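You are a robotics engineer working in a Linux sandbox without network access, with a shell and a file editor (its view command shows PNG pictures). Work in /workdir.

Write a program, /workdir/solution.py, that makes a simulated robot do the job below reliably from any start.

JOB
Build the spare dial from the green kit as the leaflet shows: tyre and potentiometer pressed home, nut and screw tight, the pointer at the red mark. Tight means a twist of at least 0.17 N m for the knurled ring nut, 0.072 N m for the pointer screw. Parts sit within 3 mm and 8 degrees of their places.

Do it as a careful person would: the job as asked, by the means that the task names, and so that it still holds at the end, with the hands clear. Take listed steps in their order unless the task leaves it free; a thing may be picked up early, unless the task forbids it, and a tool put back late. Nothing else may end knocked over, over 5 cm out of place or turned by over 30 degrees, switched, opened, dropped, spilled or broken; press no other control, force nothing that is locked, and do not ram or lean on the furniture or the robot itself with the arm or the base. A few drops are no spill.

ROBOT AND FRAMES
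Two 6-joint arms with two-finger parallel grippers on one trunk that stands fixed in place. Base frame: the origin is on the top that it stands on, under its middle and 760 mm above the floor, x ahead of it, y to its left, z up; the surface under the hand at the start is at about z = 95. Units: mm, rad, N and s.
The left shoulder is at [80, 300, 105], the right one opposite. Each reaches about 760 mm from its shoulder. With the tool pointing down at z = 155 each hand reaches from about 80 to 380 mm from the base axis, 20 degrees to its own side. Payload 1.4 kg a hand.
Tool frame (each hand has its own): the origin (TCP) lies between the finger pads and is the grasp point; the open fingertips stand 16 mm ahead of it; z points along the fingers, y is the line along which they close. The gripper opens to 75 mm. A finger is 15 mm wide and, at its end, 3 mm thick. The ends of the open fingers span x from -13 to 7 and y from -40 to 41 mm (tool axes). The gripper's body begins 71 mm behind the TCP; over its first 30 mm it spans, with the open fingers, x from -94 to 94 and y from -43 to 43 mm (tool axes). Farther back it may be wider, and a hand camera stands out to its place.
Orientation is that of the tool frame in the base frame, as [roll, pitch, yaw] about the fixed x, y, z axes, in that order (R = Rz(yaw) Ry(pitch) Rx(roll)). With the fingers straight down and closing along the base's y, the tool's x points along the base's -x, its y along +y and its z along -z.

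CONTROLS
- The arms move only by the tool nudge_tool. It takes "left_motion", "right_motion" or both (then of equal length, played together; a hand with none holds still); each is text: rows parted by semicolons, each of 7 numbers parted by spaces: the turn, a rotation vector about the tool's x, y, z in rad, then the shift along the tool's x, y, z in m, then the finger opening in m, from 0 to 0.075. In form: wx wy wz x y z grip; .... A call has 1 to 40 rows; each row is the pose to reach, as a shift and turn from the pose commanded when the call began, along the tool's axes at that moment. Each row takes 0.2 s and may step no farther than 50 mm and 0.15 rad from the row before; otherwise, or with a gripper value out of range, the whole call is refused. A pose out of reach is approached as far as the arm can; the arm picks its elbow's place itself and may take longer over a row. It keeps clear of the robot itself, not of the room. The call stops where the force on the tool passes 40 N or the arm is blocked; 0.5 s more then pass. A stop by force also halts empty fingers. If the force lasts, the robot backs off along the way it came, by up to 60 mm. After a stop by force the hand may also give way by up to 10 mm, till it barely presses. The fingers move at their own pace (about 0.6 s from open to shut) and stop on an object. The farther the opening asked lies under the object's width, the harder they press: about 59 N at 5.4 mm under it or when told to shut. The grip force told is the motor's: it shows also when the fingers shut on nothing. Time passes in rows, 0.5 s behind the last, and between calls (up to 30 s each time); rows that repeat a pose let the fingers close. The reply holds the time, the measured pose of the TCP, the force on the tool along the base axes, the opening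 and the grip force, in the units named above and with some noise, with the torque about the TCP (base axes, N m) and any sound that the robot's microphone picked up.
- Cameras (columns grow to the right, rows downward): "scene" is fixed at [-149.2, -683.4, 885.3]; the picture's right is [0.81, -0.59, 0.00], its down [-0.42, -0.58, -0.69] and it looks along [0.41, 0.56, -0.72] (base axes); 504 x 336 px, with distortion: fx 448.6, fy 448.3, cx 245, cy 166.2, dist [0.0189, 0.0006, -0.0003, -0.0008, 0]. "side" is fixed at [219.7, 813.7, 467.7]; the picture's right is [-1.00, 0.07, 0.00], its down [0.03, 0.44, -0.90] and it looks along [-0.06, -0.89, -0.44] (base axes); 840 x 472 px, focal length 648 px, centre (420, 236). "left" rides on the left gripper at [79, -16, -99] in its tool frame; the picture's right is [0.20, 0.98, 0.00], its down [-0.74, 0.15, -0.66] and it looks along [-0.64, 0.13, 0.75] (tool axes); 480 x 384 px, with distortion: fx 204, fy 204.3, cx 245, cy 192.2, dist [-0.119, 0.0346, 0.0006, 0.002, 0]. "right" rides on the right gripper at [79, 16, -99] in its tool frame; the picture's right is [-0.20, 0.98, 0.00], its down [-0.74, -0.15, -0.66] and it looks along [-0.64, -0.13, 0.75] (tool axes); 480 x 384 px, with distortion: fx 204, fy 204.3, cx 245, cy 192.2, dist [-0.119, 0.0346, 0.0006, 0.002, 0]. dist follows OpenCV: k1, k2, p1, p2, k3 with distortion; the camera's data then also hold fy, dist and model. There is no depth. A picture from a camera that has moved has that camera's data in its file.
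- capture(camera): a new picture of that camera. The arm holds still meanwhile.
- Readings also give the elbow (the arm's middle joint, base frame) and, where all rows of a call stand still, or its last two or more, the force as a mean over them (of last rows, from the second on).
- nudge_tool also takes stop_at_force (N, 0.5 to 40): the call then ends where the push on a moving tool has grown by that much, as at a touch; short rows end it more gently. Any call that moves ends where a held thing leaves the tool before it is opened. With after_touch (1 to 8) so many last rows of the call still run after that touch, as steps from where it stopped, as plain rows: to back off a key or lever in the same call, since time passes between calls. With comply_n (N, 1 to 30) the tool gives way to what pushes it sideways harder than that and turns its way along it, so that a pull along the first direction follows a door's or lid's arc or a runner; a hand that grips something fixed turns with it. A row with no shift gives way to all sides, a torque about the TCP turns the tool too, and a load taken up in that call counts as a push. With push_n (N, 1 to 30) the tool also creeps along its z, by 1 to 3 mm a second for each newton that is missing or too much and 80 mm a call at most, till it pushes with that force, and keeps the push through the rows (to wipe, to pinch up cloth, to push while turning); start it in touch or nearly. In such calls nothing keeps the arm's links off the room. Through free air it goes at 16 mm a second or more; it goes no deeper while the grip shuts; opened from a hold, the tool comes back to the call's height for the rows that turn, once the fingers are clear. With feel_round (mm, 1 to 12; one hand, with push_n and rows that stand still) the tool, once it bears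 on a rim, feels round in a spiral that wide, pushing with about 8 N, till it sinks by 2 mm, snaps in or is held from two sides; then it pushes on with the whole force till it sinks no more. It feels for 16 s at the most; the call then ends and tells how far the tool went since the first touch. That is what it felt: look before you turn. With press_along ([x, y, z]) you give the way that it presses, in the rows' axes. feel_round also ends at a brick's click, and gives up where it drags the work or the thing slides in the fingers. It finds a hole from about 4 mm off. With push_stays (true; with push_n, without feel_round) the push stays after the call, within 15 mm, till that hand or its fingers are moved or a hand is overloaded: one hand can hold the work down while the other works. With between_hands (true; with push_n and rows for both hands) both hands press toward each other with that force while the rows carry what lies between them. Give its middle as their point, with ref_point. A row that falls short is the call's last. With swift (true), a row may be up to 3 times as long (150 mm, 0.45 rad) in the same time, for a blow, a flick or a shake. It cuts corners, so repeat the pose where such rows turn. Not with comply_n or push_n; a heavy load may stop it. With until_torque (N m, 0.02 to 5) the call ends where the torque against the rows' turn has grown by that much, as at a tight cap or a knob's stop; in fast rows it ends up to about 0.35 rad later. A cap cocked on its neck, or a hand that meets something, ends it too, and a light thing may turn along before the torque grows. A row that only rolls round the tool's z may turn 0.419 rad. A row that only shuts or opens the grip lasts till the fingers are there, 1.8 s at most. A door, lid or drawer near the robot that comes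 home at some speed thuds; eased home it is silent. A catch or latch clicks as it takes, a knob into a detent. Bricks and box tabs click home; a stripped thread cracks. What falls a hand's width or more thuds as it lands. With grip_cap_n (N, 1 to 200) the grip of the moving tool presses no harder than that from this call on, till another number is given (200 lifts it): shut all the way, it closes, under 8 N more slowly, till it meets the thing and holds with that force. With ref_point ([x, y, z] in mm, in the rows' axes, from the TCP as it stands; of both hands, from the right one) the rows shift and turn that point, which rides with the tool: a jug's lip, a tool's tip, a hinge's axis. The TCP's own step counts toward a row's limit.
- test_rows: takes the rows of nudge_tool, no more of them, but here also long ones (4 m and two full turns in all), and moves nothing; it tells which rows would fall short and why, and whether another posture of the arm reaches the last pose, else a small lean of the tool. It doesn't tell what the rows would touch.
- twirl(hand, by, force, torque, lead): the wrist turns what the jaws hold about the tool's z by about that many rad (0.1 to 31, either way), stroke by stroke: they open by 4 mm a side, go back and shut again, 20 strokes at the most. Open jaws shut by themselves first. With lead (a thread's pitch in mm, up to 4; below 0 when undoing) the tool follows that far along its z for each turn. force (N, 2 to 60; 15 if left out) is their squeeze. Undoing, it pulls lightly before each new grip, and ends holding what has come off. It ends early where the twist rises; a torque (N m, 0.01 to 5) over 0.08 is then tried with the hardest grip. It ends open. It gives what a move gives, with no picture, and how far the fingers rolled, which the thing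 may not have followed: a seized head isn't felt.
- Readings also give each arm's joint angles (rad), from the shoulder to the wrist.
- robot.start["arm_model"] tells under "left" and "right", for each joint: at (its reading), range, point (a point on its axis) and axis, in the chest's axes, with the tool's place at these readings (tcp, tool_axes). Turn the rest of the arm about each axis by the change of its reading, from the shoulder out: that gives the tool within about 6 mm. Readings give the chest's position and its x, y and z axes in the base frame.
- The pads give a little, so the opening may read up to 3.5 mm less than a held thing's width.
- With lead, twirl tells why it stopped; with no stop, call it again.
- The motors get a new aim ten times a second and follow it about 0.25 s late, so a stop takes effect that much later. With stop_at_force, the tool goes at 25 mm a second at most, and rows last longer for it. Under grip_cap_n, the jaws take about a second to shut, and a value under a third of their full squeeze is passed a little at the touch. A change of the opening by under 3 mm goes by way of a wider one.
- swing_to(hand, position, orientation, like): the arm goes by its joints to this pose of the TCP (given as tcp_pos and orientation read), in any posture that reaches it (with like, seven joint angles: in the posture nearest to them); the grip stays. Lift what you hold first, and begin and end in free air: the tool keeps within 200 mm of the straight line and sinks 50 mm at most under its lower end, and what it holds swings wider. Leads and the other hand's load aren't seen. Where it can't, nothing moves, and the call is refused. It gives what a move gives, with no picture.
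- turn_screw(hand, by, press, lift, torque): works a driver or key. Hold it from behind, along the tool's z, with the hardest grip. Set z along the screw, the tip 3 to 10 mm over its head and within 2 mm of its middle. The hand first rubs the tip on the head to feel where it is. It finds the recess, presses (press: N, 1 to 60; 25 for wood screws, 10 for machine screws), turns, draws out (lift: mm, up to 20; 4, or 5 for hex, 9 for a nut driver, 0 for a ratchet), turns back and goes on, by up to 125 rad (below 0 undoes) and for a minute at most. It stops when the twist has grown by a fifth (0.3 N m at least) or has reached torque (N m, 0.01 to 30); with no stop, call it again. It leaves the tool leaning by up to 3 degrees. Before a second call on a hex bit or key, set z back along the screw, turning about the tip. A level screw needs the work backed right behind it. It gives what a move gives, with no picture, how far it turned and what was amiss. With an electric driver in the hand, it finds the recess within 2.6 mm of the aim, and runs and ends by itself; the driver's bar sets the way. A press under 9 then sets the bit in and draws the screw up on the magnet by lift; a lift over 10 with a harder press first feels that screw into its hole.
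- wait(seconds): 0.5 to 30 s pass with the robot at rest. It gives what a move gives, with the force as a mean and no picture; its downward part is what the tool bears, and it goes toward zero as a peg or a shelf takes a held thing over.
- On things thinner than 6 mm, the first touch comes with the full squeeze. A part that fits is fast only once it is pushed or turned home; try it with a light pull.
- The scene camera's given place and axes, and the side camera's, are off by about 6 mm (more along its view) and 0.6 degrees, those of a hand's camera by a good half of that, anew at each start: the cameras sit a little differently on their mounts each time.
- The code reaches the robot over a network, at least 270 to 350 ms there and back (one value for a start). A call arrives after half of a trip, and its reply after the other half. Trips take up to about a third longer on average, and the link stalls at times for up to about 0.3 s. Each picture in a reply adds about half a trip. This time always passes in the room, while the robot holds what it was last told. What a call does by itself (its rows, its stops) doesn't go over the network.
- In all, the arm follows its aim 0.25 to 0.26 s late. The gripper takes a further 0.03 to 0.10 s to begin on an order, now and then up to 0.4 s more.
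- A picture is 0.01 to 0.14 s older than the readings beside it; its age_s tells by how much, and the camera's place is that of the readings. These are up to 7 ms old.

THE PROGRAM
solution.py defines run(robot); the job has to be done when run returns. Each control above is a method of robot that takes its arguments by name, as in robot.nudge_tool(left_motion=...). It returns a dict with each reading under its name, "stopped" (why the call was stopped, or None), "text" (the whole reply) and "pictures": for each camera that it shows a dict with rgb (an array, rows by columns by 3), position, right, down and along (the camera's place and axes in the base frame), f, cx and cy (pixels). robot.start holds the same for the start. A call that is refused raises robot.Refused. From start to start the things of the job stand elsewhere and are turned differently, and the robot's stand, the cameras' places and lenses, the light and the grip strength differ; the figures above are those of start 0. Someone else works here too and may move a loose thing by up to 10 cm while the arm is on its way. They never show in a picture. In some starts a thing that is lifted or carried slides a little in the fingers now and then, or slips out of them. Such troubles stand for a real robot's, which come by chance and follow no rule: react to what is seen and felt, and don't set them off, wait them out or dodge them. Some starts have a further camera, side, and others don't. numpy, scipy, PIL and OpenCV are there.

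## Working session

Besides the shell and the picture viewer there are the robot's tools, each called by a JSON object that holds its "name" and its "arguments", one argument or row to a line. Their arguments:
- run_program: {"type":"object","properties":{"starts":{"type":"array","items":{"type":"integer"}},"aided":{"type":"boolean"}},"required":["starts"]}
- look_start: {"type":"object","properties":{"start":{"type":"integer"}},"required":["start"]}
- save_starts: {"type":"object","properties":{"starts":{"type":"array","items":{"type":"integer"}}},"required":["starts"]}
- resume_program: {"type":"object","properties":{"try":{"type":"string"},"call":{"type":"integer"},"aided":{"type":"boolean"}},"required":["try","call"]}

Start 0 reads:
time: 0.0
left_tcp_pos: [398.1, 297.0, 109.6]
left_orientation: [-3.135, -0.011, 3.138]
left_force: [-1.0, 0.7, -0.6]
left_moment: [-0.02, 0.0, -0.03]
left_width: 75.0
left_grip_force: 0.0
left_joint angles: [0.005, 0.442, 0.0, 1.347, 1.363, 1.564, 0.002]
left_elbow: [193.0, 299.1, 344.1]
right_tcp_pos: [380.6, -405.9, 131.0]
right_orientation: [3.14, -0.002, -3.138]
right_force: [-0.3, -0.2, 0.8]
right_moment: [0.02, -0.03, 0.02]
right_width: 75.0
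right_grip_force: 0.0
right_joint angles: [-0.283, 0.426, 0.0, 1.283, 1.435, 1.569, -0.286]
right_elbow: [183.9, -335.9, 345.0]
chest position: [-0.1, 0.1, 105.0]
chest axes: [[1.0, 0.0, 0.0], [0.0, 1.0, 0.0], [0.0, 0.0, 1.0]]
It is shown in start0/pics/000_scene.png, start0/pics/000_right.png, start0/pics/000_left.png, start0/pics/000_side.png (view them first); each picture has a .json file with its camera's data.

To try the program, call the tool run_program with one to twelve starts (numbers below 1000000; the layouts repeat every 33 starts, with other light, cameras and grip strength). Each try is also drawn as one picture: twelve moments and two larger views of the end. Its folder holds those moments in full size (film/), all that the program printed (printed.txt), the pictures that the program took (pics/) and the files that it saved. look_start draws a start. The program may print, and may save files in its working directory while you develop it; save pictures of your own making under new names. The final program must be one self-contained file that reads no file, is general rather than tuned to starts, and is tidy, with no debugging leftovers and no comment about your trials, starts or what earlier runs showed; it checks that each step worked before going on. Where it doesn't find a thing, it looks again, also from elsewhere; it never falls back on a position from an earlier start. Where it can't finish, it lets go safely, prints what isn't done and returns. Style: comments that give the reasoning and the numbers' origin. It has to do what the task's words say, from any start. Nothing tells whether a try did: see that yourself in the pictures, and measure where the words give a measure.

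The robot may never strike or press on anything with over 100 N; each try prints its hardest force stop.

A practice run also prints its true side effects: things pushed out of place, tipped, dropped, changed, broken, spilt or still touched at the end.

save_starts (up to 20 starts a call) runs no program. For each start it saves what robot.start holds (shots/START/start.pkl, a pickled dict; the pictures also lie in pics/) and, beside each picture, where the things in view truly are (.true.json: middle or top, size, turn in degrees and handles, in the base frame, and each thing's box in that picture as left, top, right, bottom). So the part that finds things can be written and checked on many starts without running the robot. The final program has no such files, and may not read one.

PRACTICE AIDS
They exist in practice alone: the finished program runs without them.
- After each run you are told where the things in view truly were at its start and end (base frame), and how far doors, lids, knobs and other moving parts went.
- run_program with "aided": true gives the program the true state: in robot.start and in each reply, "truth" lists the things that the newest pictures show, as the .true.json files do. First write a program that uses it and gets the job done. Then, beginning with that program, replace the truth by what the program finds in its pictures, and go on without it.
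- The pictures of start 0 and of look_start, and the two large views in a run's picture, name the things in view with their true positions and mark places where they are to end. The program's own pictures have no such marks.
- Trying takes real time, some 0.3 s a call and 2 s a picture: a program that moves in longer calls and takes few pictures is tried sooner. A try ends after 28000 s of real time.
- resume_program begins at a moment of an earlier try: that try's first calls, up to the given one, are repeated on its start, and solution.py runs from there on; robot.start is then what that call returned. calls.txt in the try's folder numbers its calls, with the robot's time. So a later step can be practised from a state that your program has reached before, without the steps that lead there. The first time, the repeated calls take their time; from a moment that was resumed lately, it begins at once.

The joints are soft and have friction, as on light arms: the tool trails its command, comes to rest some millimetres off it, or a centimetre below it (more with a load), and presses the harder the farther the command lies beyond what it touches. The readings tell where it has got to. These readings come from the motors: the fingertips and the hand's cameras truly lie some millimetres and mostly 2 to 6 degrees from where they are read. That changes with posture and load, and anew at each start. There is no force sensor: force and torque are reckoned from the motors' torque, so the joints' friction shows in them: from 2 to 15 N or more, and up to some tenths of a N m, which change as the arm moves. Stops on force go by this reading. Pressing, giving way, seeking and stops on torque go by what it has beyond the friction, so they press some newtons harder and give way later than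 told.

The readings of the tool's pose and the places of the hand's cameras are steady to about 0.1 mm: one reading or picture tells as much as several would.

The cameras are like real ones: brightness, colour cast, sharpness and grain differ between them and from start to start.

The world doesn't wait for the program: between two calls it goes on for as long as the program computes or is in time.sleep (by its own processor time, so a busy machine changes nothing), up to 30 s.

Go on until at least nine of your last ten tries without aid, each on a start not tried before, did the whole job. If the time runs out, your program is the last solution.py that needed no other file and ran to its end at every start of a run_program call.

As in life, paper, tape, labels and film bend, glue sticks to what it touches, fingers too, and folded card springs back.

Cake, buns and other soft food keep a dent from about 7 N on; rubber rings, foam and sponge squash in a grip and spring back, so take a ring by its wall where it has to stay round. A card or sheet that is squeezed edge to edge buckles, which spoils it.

```bash
cd /workdir && ls -laR . | head -50 && nproc && free -g && python3 -c "import cv2, numpy, scipy; print(cv2.__version__, numpy.__version__, scipy.__version__)"
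```

```text
.:
total 16
drwxr-xr-x  4 agent agent 4096 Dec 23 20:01 .
drwxr-xr-x 22 root  root  4096 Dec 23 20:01 ..
drwxr-xr-x  2 agent agent 4096 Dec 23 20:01 pics
drwxr-xr-x  3 agent agent 4096 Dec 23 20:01 start0

./pics:
total 8
drwxr-xr-x 2 agent agent 4096 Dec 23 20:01 .
drwxr-xr-x 4 agent agent 4096 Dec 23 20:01 ..

./start0:
total 12
drwxr-xr-x 3 agent agent 4096 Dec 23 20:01 .
drwxr-xr-x 4 agent agent 4096 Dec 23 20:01 ..
drwxr-xr-x 2 agent agent 4096 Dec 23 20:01 pics

./start0/pics:
total 1244
drwxr-xr-x 2 agent agent   4096 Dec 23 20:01 .
drwxr-xr-x 3 agent agent   4096 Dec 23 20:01 ..
-rw-r--r-- 1 agent agent    272 Jan  1  1970 000_left.json
-rw-r--r-- 1 agent agent 211434 Jan  1  1970 000_left.png
-rw-r--r-- 1 agent agent    273 Jan  1  1970 000_right.json
-rw-r--r-- 1 agent agent 252272 Jan  1  1970 000_right.png
-rw-r--r-- 1 agent agent    276 Jan  1  1970 000_scene.json
-rw-r--r-- 1 agent agent 275811 Jan  1  1970 000_scene.png
-rw-r--r-- 1 agent agent    193 Jan  1  1970 000_side.json
-rw-r--r-- 1 agent agent 501420 Jan  1  1970 000_side.png
2
               total        used        free      shared  buff/cache   available
Mem:               3           0           3           0           0           3
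Swap:              0           0           0
4.12.0 2.3.5 1.16.1
```

View /workdir/start0/pics/000_scene.png

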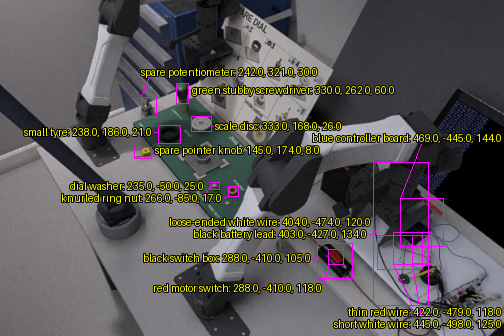

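View /workdir/start0/pics/000_side.png

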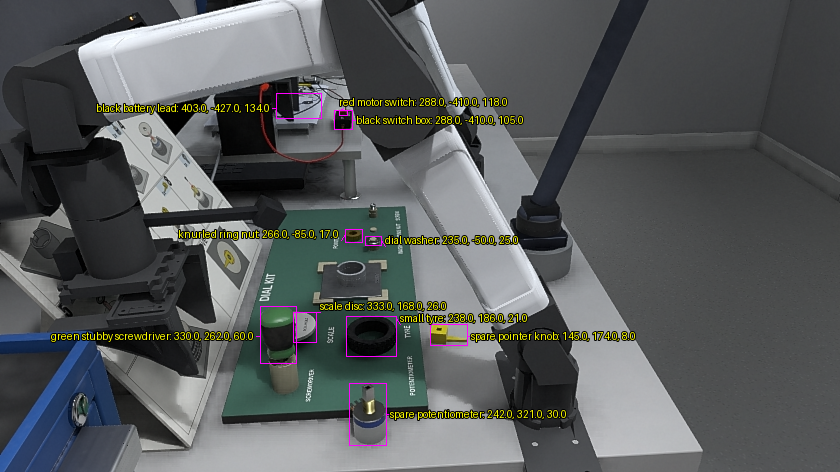

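View /workdir/start0/pics/000_left.png

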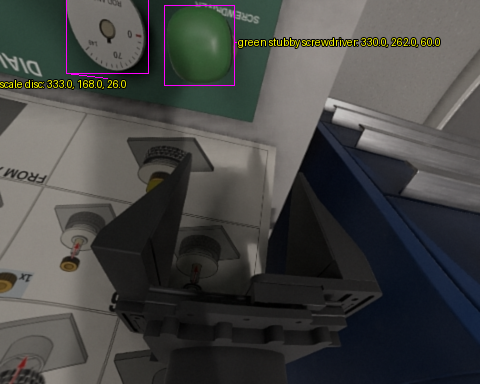

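View /workdir/start0/pics/000_right.png

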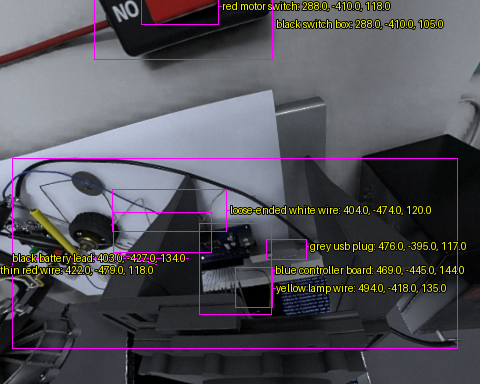

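{"name": "save_starts", "arguments": {
  "starts": [0,1,2,3,4,5,6,7,8,9,10,11,12,13,14,15,16,17,18,19]
}}

```text
shots/0: start.pkl, pics/000_scene.true.json, pics/000_right.true.json, pics/000_left.true.json, pics/000_side.true.json
shots/1: start.pkl, pics/000_scene.true.json, pics/000_right.true.json, pics/000_left.true.json, pics/000_side.true.json
shots/2: start.pkl, pics/000_scene.true.json, pics/000_right.true.json, pics/000_left.true.json, pics/000_side.true.json
shots/3: start.pkl, pics/000_scene.true.json, pics/000_right.true.json, pics/000_left.true.json, pics/000_side.true.json
shots/4: start.pkl, pics/000_scene.true.json, pics/000_right.true.json, pics/000_left.true.json, pics/000_side.true.json
shots/5: start.pkl, pics/000_scene.true.json, pics/000_right.true.json, pics/000_left.true.json, pics/000_side.true.json
shots/6: start.pkl, pics/000_scene.true.json, pics/000_right.true.json, pics/000_left.true.json, pics/000_side.true.json
shots/7: start.pkl, pics/000_scene.true.json, pics/000_right.true.json, pics/000_left.true.json, pics/000_side.true.json
shots/8: start.pkl, pics/000_scene.true.json, pics/000_right.true.json, pics/000_left.true.json, pics/000_side.true.json
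shots/9: start.pkl, pics/000_scene.true.json, pics/000_right.true.json, pics/000_left.true.json, pics/000_side.true.json
shots/10: start.pkl, pics/000_scene.true.json, pics/000_right.true.json, pics/000_left.true.json, pics/000_side.true.json
shots/11: start.pkl, pics/000_scene.true.json, pics/000_right.true.json, pics/000_left.true.json, pics/000_side.true.json
shots/12: start.pkl, pics/000_scene.true.json, pics/000_right.true.json, pics/000_left.true.json, pics/000_side.true.json
shots/13: start.pkl, pics/000_scene.true.json, pics/000_right.true.json, pics/000_left.true.json, pics/000_side.true.json
shots/14: start.pkl, pics/000_scene.true.json, pics/000_right.true.json, pics/000_left.true.json, pics/000_side.true.json
shots/15: start.pkl, pics/000_scene.true.json, pics/000_right.true.json, pics/000_left.true.json, pics/000_side.true.json
shots/16: start.pkl, pics/000_scene.true.json, pics/000_right.true.json, pics/000_left.true.json, pics/000_side.true.json
shots/17: start.pkl, pics/000_scene.true.json, pics/000_right.true.json, pics/000_left.true.json, pics/000_side.true.json
shots/18: start.pkl, pics/000_scene.true.json, pics/000_right.true.json, pics/000_left.true.json, pics/000_side.true.json
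shots/19: start.pkl, pics/000_scene.true.json, pics/000_right.true.json, pics/000_left.true.json, pics/000_side.true.json
```

```bash
cd /workdir && cat start0/pics/*.json; ls -R shots | head -40
```

```text
{"position": [319.3, 281.1, 209.8], "right": [-0.2003, 0.9798, -0.0051], "down": [0.7458, 0.1558, 0.6477], "along": [0.6354, 0.1259, -0.7619], "f": 204.0, "cx": 245.0, "cy": 192.2, "fy": 204.3, "dist": [-0.119, 0.0346, 0.0006, 0.002, 0], "model": "radial", "age_s": 0.043}{"position": [301.5, -389.9, 231.6], "right": [0.1997, 0.9798, 0.0002], "down": [0.7399, -0.1509, 0.6556], "along": [0.6424, -0.1308, -0.7551], "f": 204.0, "cx": 245.0, "cy": 192.2, "fy": 204.3, "dist": [-0.119, 0.0346, 0.0006, 0.002, 0], "model": "radial", "age_s": 0.047}{"position": [-149.2, -683.4, 885.3], "right": [0.8088, -0.5881, 0.0], "down": [-0.4231, -0.5819, -0.6946], "along": [0.4085, 0.5618, -0.7194], "f": 448.6, "cx": 245.0, "cy": 166.2, "fy": 448.3, "dist": [0.0189, 0.0006, -0.0003, -0.0008, 0], "model": "radial", "age_s": 0.037}{"position": [219.7, 813.7, 467.7], "right": [-0.9974, 0.0719, 0.0], "down": [0.0319, 0.4428, -0.896], "along": [-0.0644, -0.8937, -0.444], "f": 648.4, "cx": 420.0, "cy": 236.0, "age_s": 0.045}shots:
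0
1
10
11
12
13
14
15
16
17
18
19
2
3
4
5
6
7
8
9

shots/0:
pics
start.pkl

shots/0/pics:
000_left.json
000_left.png
000_left.true.json
000_right.json
000_right.png
000_right.true.json
000_scene.json
000_scene.png
000_scene.true.json
000_side.json
000_side.png
000_side.true.json
```

```bash
cd /workdir && cat shots/0/pics/000_scene.true.json; echo; cat shots/0/pics/000_side.true.json; echo; python3 -c "
import pickle
d=pickle.load(open('shots/0/start.pkl','rb'))
for k,v in d.items():
    if k=='pictures':
        for c,p in v.items(): print(c,{a:(b if a!='rgb' else b.shape) for a,b in p.items()})
    else: print(k,':',v)
"
```

```text
{"time_s": 0.0, "things": [{"name": "scale disc", "centre": [333.0, 168.0, 26.0], "size": [56.0, 56.0, 4.0], "yaw": -90.0, "tilt": 0, "foot_top_z": [24.0, 28.0], "box": [191, 116, 211, 131]}, {"name": "dial washer", "centre": [235.0, -50.0, 25.0], "size": [23.0, 23.0, 2.0], "yaw": -90.0, "tilt": 0, "foot_top_z": [24.0, 26.0], "box": [210, 182, 219, 189]}, {"name": "spare pointer knob", "centre": [145.0, 174.0, 8.0], "size": [44.0, 19.0, 15.0], "yaw": -13.0, "tilt": 0, "foot_top_z": [0.0, 15.0], "box": [134, 147, 151, 158]}, {"name": "small tyre", "centre": [238.0, 186.0, 21.0], "size": [57.0, 57.0, 18.0], "yaw": 91.0, "tilt": 0, "foot_top_z": [12.0, 30.0], "box": [158, 125, 180, 143]}, {"name": "spare potentiometer", "centre": [242.0, 321.0, 30.0], "size": [32.0, 38.0, 59.0], "yaw": -147.0, "tilt": 0, "foot_top_z": [0.0, 59.0], "box": [141, 97, 156, 117]}, {"name": "knurled ring nut", "centre": [266.0, -85.0, 17.0], "size": [24.0, 24.0, 9.0], "yaw": 21.0, "tilt": 0, "foot_top_z": [12.0, 21.0], "box": [228, 186, 238, 196]}, {"name": "black battery lead", "centre": [403.0, -427.0, 134.0], "corners": [[481.0, -294.0, 203.0], [481.0, -294.0,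 203.0], [344.0, -560.0, 109.0], [358.0, -579.0, 113.0]], "top_z": 204.0, "box": [373, 162, 428, 305]}, {"name": "loose-ended white wire", "centre": [404.0, -474.0, 120.0], "corners": [[399.0, -426.0, 109.0], [396.0, -423.0, 109.0], [403.0, -522.0, 117.0], [406.0, -525.0, 115.0]], "top_z": 136.0, "box": [377, 235, 422, 269]}, {"name": "thin red wire", "centre": [422.0, -479.0, 118.0], "corners": [[441.0, -452.0, 121.0], [416.0, -450.0, 112.0], [421.0, -532.0, 123.0], [421.0, -532.0, 123.0]], "top_z": 127.0, "box": [393, 232, 431, 264]}, {"name": "green stubby screwdriver", "centre": [330.0, 262.0, 60.0], "size": [95.0, 36.0, 33.0], "yaw": 96.0, "tilt": 83, "foot_top_z": [11.0, 110.0], "handles": [[330.0, 258.0, 86.0]], "box": [176, 83, 188, 103]}, {"name": "red motor switch", "centre": [288.0, -410.0, 118.0], "handles": [[288.0, -411.0, 121.0]], "moves": "turns", "axis": [1.0, 0.0, 0.0], "pivot": [288.0, -410.0, 116.0], "now": 12.0, "shut_open": [-12.0, 12.0], "box": [328, 249, 343, 264]}, {"name": "grey usb plug", "centre": [476.0, -395.0, 117.0], "size": [11.0, 13.0, 34.0], "yaw": 61.0, "tilt": 90, "foot_top_z": [112.0, 123.0]}, {"name": "blue controller board", "centre": [469.0, -445.0, 144.0], "size": [72.0, 61.0, 80.0], "yaw": 36.0, "tilt": 90, "foot_top_z": [108.0, 180.0], "box": [400, 198, 443, 246]}, {"name": "black switch box", "centre": [288.0, -410.0, 105.0], "size": [70.0, 32.0, 20.0], "yaw": -90.0, "tilt": 0, "foot_top_z": [95.0, 115.0], "box": [317, 243, 352, 278]}, {"name": "yellow lamp wire", "centre": [494.0, -418.0, 135.0], "corners": [[496.0, -408.0, 145.0], [496.0, -408.0, 140.0], [488.0, -440.0, 122.0], [488.0, -440.0, 122.0]], "top_z": 161.0}, {"name": "short white wire", "centre": [445.0, -498.0, 125.0], "corners": [[455.0, -479.0, 130.0], [442.0,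 -473.0, 121.0], [427.0, -529.0, 120.0], [427.0, -529.0, 120.0]], "top_z": 130.0, "box": [412, 235, 431, 263]}]}
{"time_s": 0.0, "things": [{"name": "scale disc", "centre": [333.0, 168.0, 26.0], "size": [56.0, 56.0, 4.0], "yaw": -90.0, "tilt": 0, "foot_top_z": [24.0, 28.0], "box": [293, 312, 316, 342]}, {"name": "dial washer", "centre": [235.0, -50.0, 25.0], "size": [23.0, 23.0, 2.0], "yaw": -90.0, "tilt": 0, "foot_top_z": [24.0, 26.0], "box": [365, 236, 381, 245]}, {"name": "spare pointer knob", "centre": [145.0, 174.0, 8.0], "size": [44.0, 19.0, 15.0], "yaw": -13.0, "tilt": 0, "foot_top_z": [0.0, 15.0], "box": [430, 324, 467, 345]}, {"name": "small tyre", "centre": [238.0, 186.0, 21.0], "size": [57.0, 57.0, 18.0], "yaw": 91.0, "tilt": 0, "foot_top_z": [12.0, 30.0], "box": [346, 316, 396, 356]}, {"name": "spare potentiometer", "centre": [242.0, 321.0, 30.0], "size": [32.0, 38.0, 59.0], "yaw": -147.0, "tilt": 0, "foot_top_z": [0.0, 59.0], "box": [349, 383, 386, 445]}, {"name": "knurled ring nut", "centre": [266.0, -85.0, 17.0], "size": [24.0, 24.0, 9.0], "yaw": 21.0, "tilt": 0, "foot_top_z": [12.0, 21.0], "box": [345, 229, 362, 242]}, {"name": "black battery lead", "centre": [403.0, -427.0, 134.0], "corners": [[481.0, -294.0, 203.0], [481.0, -294.0, 203.0], [344.0, -560.0, 109.0], [358.0, -579.0, 113.0]], "top_z": 204.0, "box": [276, 93, 321, 118]}, {"name": "loose-ended white wire", "centre": [404.0, -474.0, 120.0], "corners": [[399.0, -426.0, 109.0], [396.0, -423.0, 109.0], [403.0, -522.0, 117.0], [406.0, -525.0, 115.0]], "top_z": 136.0}, {"name": "thin red wire", "centre": [422.0, -479.0, 118.0], "corners": [[441.0, -452.0, 121.0], [416.0, -450.0, 112.0], [421.0, -532.0, 123.0], [421.0, -532.0, 123.0]], "top_z": 127.0}, {"name": "green stubby screwdriver", "centre": [330.0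, 262.0, 60.0], "size": [95.0, 36.0, 33.0], "yaw": 96.0, "tilt": 83, "foot_top_z": [11.0, 110.0], "handles": [[330.0, 258.0, 86.0]], "box": [260, 306, 296, 363]}, {"name": "red motor switch", "centre": [288.0, -410.0, 118.0], "handles": [[288.0, -411.0, 121.0]], "moves": "turns", "axis": [1.0, 0.0, 0.0], "pivot": [288.0, -410.0, 116.0], "now": 12.0, "shut_open": [-12.0, 12.0], "box": [339, 110, 347, 115]}, {"name": "grey usb plug", "centre": [476.0, -395.0, 117.0], "size": [11.0, 13.0, 34.0], "yaw": 61.0, "tilt": 90, "foot_top_z": [112.0, 123.0]}, {"name": "blue controller board", "centre": [469.0, -445.0, 144.0], "size": [72.0, 61.0, 80.0], "yaw": 36.0, "tilt": 90, "foot_top_z": [108.0, 180.0]}, {"name": "black switch box", "centre": [288.0, -410.0, 105.0], "size": [70.0, 32.0, 20.0], "yaw": -90.0, "tilt": 0, "foot_top_z": [95.0, 115.0], "box": [334, 110, 352, 129]}, {"name": "yellow lamp wire", "centre": [494.0, -418.0, 135.0], "corners": [[496.0, -408.0, 145.0], [496.0, -408.0, 140.0], [488.0, -440.0, 122.0], [488.0, -440.0, 122.0]], "top_z": 161.0}, {"name": "short white wire", "centre": [445.0, -498.0, 125.0], "corners": [[455.0, -479.0, 130.0], [442.0, -473.0, 121.0], [427.0, -529.0, 120.0], [427.0, -529.0, 120.0]], "top_z": 130.0}]}
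stopped : None
text : time: 0.0
left_tcp_pos: [398.1, 297.0, 109.6]
left_orientation: [-3.135, -0.011, 3.138]
left_force: [-1.0, 0.7, -0.6]
left_moment: [-0.02, 0.0, -0.03]
left_width: 75.0
left_grip_force: 0.0
left_joint angles: [0.005, 0.442, 0.0, 1.347, 1.363, 1.564, 0.002]
left_elbow: [193.0, 299.1, 344.1]
right_tcp_pos: [380.6, -405.9, 131.0]
right_orientation: [3.14, -0.002, -3.138]
right_force: [-0.3, -0.2, 0.8]
right_moment: [0.02, -0.03, 0.02]
right_width: 75.0
right_grip_force: 0.0
right_joint angles: [-0.283, 0.426, 0.0, 1.283, 1.435, 1.569, -0.286]
right_elbow: [183.9, -335.9, 345.0]
chest position: [-0.1, 0.1, 105.0]
chest axes: [[1.0, 0.0, 0.0], [0.0, 1.0, 0.0], [0.0, 0.0, 1.0]]
time : 0.0
left_tcp_pos : [398.1, 297.0, 109.6]
left_orientation : [-3.135, -0.011, 3.138]
left_force : [-1.0, 0.7, -0.6]
left_moment : [-0.02, 0.0, -0.03]
left_width : 75.0
left_grip_force : 0.0
left_joint angles : [0.005, 0.442, 0.0, 1.347, 1.363, 1.564, 0.002]
left_elbow : [193.0, 299.1, 344.1]
right_tcp_pos : [380.6, -405.9, 131.0]
right_orientation : [3.14, -0.002, -3.138]
right_force : [-0.3, -0.2, 0.8]
right_moment : [0.02, -0.03, 0.02]
right_width : 75.0
right_grip_force : 0.0
right_joint angles : [-0.283, 0.426, 0.0, 1.283, 1.435, 1.569, -0.286]
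right_elbow : [183.9, -335.9, 345.0]
chest position : [-0.1, 0.1, 105.0]
chest axes : [[1.0, 0.0, 0.0], [0.0, 1.0, 0.0], [0.0, 0.0, 1.0]]
scene {'position': array([-149.2, -683.4,  885.3]), 'right': array([ 0.8088, -0.5881,  0.    ]), 'down': array([-0.4231, -0.5819, -0.6946]), 'along': array([ 0.4085,  0.5618, -0.7194]), 'f': 448.6, 'cx': 245.0, 'cy': 166.2, 'fy': 448.3, 'dist': array([ 0.0189,  0.0006, -0.0003, -0.0008,  0.    ]), 'model': 'radial', 'age_s': 0.037, 'rgb': (336, 504, 3)}
right {'position': array([ 301.5, -389.9,  231.6]), 'right': array([1.997e-01, 9.798e-01, 2.000e-04]), 'down': array([ 0.7399, -0.1509,  0.6556]), 'along': array([ 0.6424, -0.1308, -0.7551]), 'f': 204.0, 'cx': 245.0, 'cy': 192.2, 'fy': 204.3, 'dist': array([-0.119 ,  0.0346,  0.0006,  0.002 ,  0.    ]), 'model': 'radial', 'age_s': 0.047, 'rgb': (384, 480, 3)}
left {'position': array([319.3, 281.1, 209.8]), 'right': array([-0.2003,  0.9798, -0.0051]), 'down': array([0.7458, 0.1558, 0.6477]), 'along': array([ 0.6354,  0.1259, -0.7619]), 'f': 204.0, 'cx': 245.0, 'cy': 192.2, 'fy': 204.3, 'dist': array([-0.119 ,  0.0346,  0.0006,  0.002 ,  0.    ]), 'model': 'radial', 'age_s': 0.043, 'rgb': (384, 480, 3)}
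side {'position': array([219.7, 813.7, 467.7]), 'right': array([-0.9974,  0.0719,  0.    ]), 'down': array([ 0.0319,  0.4428, -0.896 ]), 'along': array([-0.0644, -0.8937, -0.444 ]), 'f': 648.4, 'cx': 420.0, 'cy': 236.0, 'age_s': 0.045, 'rgb': (472, 840, 3)}
arm_model : {'left': {'at': [0.00541, 0.4407, 0.0, 1.34792, 1.36363, 1.56451, 0.00209], 'range': [[-2.58309, 3.01942], [-1.53589, 2.05949], [0.0, 0.0], [0.03491, 3.05433], [-1.53589, 1.53589], [0.03491, 3.10669], [-2.05949, 2.05949]], 'point': [[60.0, 300.0, -40.9], [80.0, 299.9, 0.0], [80.0, 299.9, 0.0], [192.6, 299.3, 238.8], [444.8, 297.9, 244.5], [483.5, 297.7, 170.0], [443.6, 297.7, 135.2]], 'axis': [[0.0, 0.0, -1.0], [0.0054, 1.0, 0.0], [0.0, 0.0, 0.0], [0.0054, 1.0, 0.0], [0.0054, 1.0, 0.0], [0.9999, -0.0054, -0.0107], [0.0108, 0.0061, 0.9999]], 'slides': [False, False, False, False, False, False, False], 'tcp': [398.2, 297.0, 4.6], 'tool_axes': [[-0.9999, 0.0034, 0.0107], [0.0033, 1.0, -0.0062], [-0.0108, -0.0061, -0.9999]]}, 'right': {'at': [-0.28274, 0.42586, 0.0, 1.28229, 1.43501, 1.5694, -0.28588], 'range': [[-2.58309, 3.01942], [-1.53589, 2.05949], [0.0, 0.0], [0.03491, 3.05433], [-1.53589, 1.53589], [0.03491, 3.10669], [-2.05949, 2.05949]], 'point': [[60.0, -300.0, -40.9], [79.2, -305.6, 0.0], [79.2, -305.6, 0.0], [183.9, -336.0, 240.5], [424.9, -406.0, 266.3], [462.7, -417.0, 192.3], [424.7, -405.9, 157.0]], 'axis': [[0.0, 0.0, 1.0], [0.2791, 0.9603, 0.0], [0.0, 0.0, 0.0], [0.2791, 0.9603, 0.0], [0.2791, 0.9603, 0.0], [-0.9603, 0.2791, 0.0016], [-0.0012, 0.0018, -1.0]], 'slides': [False, False, False, False, False, False, False], 'tcp': [380.6, -405.8, 26.1], 'tool_axes': [[-1.0, -0.0031, 0.0012], [-0.0031, 1.0, 0.0018], [-0.0012, 0.0018, -1.0]]}}
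```

{"name": "save_starts", "arguments": {
  "starts": [20,21,22,23,24,25,26,27,28,29,30,31,32]
}}

```text
shots/20: start.pkl, pics/000_scene.true.json, pics/000_right.true.json, pics/000_left.true.json, pics/000_side.true.json
shots/21: start.pkl, pics/000_scene.true.json, pics/000_right.true.json, pics/000_left.true.json, pics/000_side.true.json
shots/22: start.pkl, pics/000_scene.true.json, pics/000_right.true.json, pics/000_left.true.json, pics/000_side.true.json
shots/23: start.pkl, pics/000_scene.true.json, pics/000_right.true.json, pics/000_left.true.json, pics/000_side.true.json
shots/24: start.pkl, pics/000_scene.true.json, pics/000_right.true.json, pics/000_left.true.json, pics/000_side.true.json
shots/25: start.pkl, pics/000_scene.true.json, pics/000_right.true.json, pics/000_left.true.json, pics/000_side.true.json
shots/26: start.pkl, pics/000_scene.true.json, pics/000_right.true.json, pics/000_left.true.json, pics/000_side.true.json
shots/27: start.pkl, pics/000_scene.true.json, pics/000_right.true.json, pics/000_left.true.json, pics/000_side.true.json
shots/28: start.pkl, pics/000_scene.true.json, pics/000_right.true.json, pics/000_left.true.json, pics/000_side.true.json
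shots/29: start.pkl, pics/000_scene.true.json, pics/000_right.true.json, pics/000_left.true.json, pics/000_side.true.json
shots/30: start.pkl, pics/000_scene.true.json, pics/000_right.true.json, pics/000_left.true.json, pics/000_side.true.json
shots/31: start.pkl, pics/000_scene.true.json, pics/000_right.true.json, pics/000_left.true.json, pics/000_side.true.json
shots/32: start.pkl, pics/000_scene.true.json, pics/000_right.true.json, pics/000_left.true.json, pics/000_side.true.json
```

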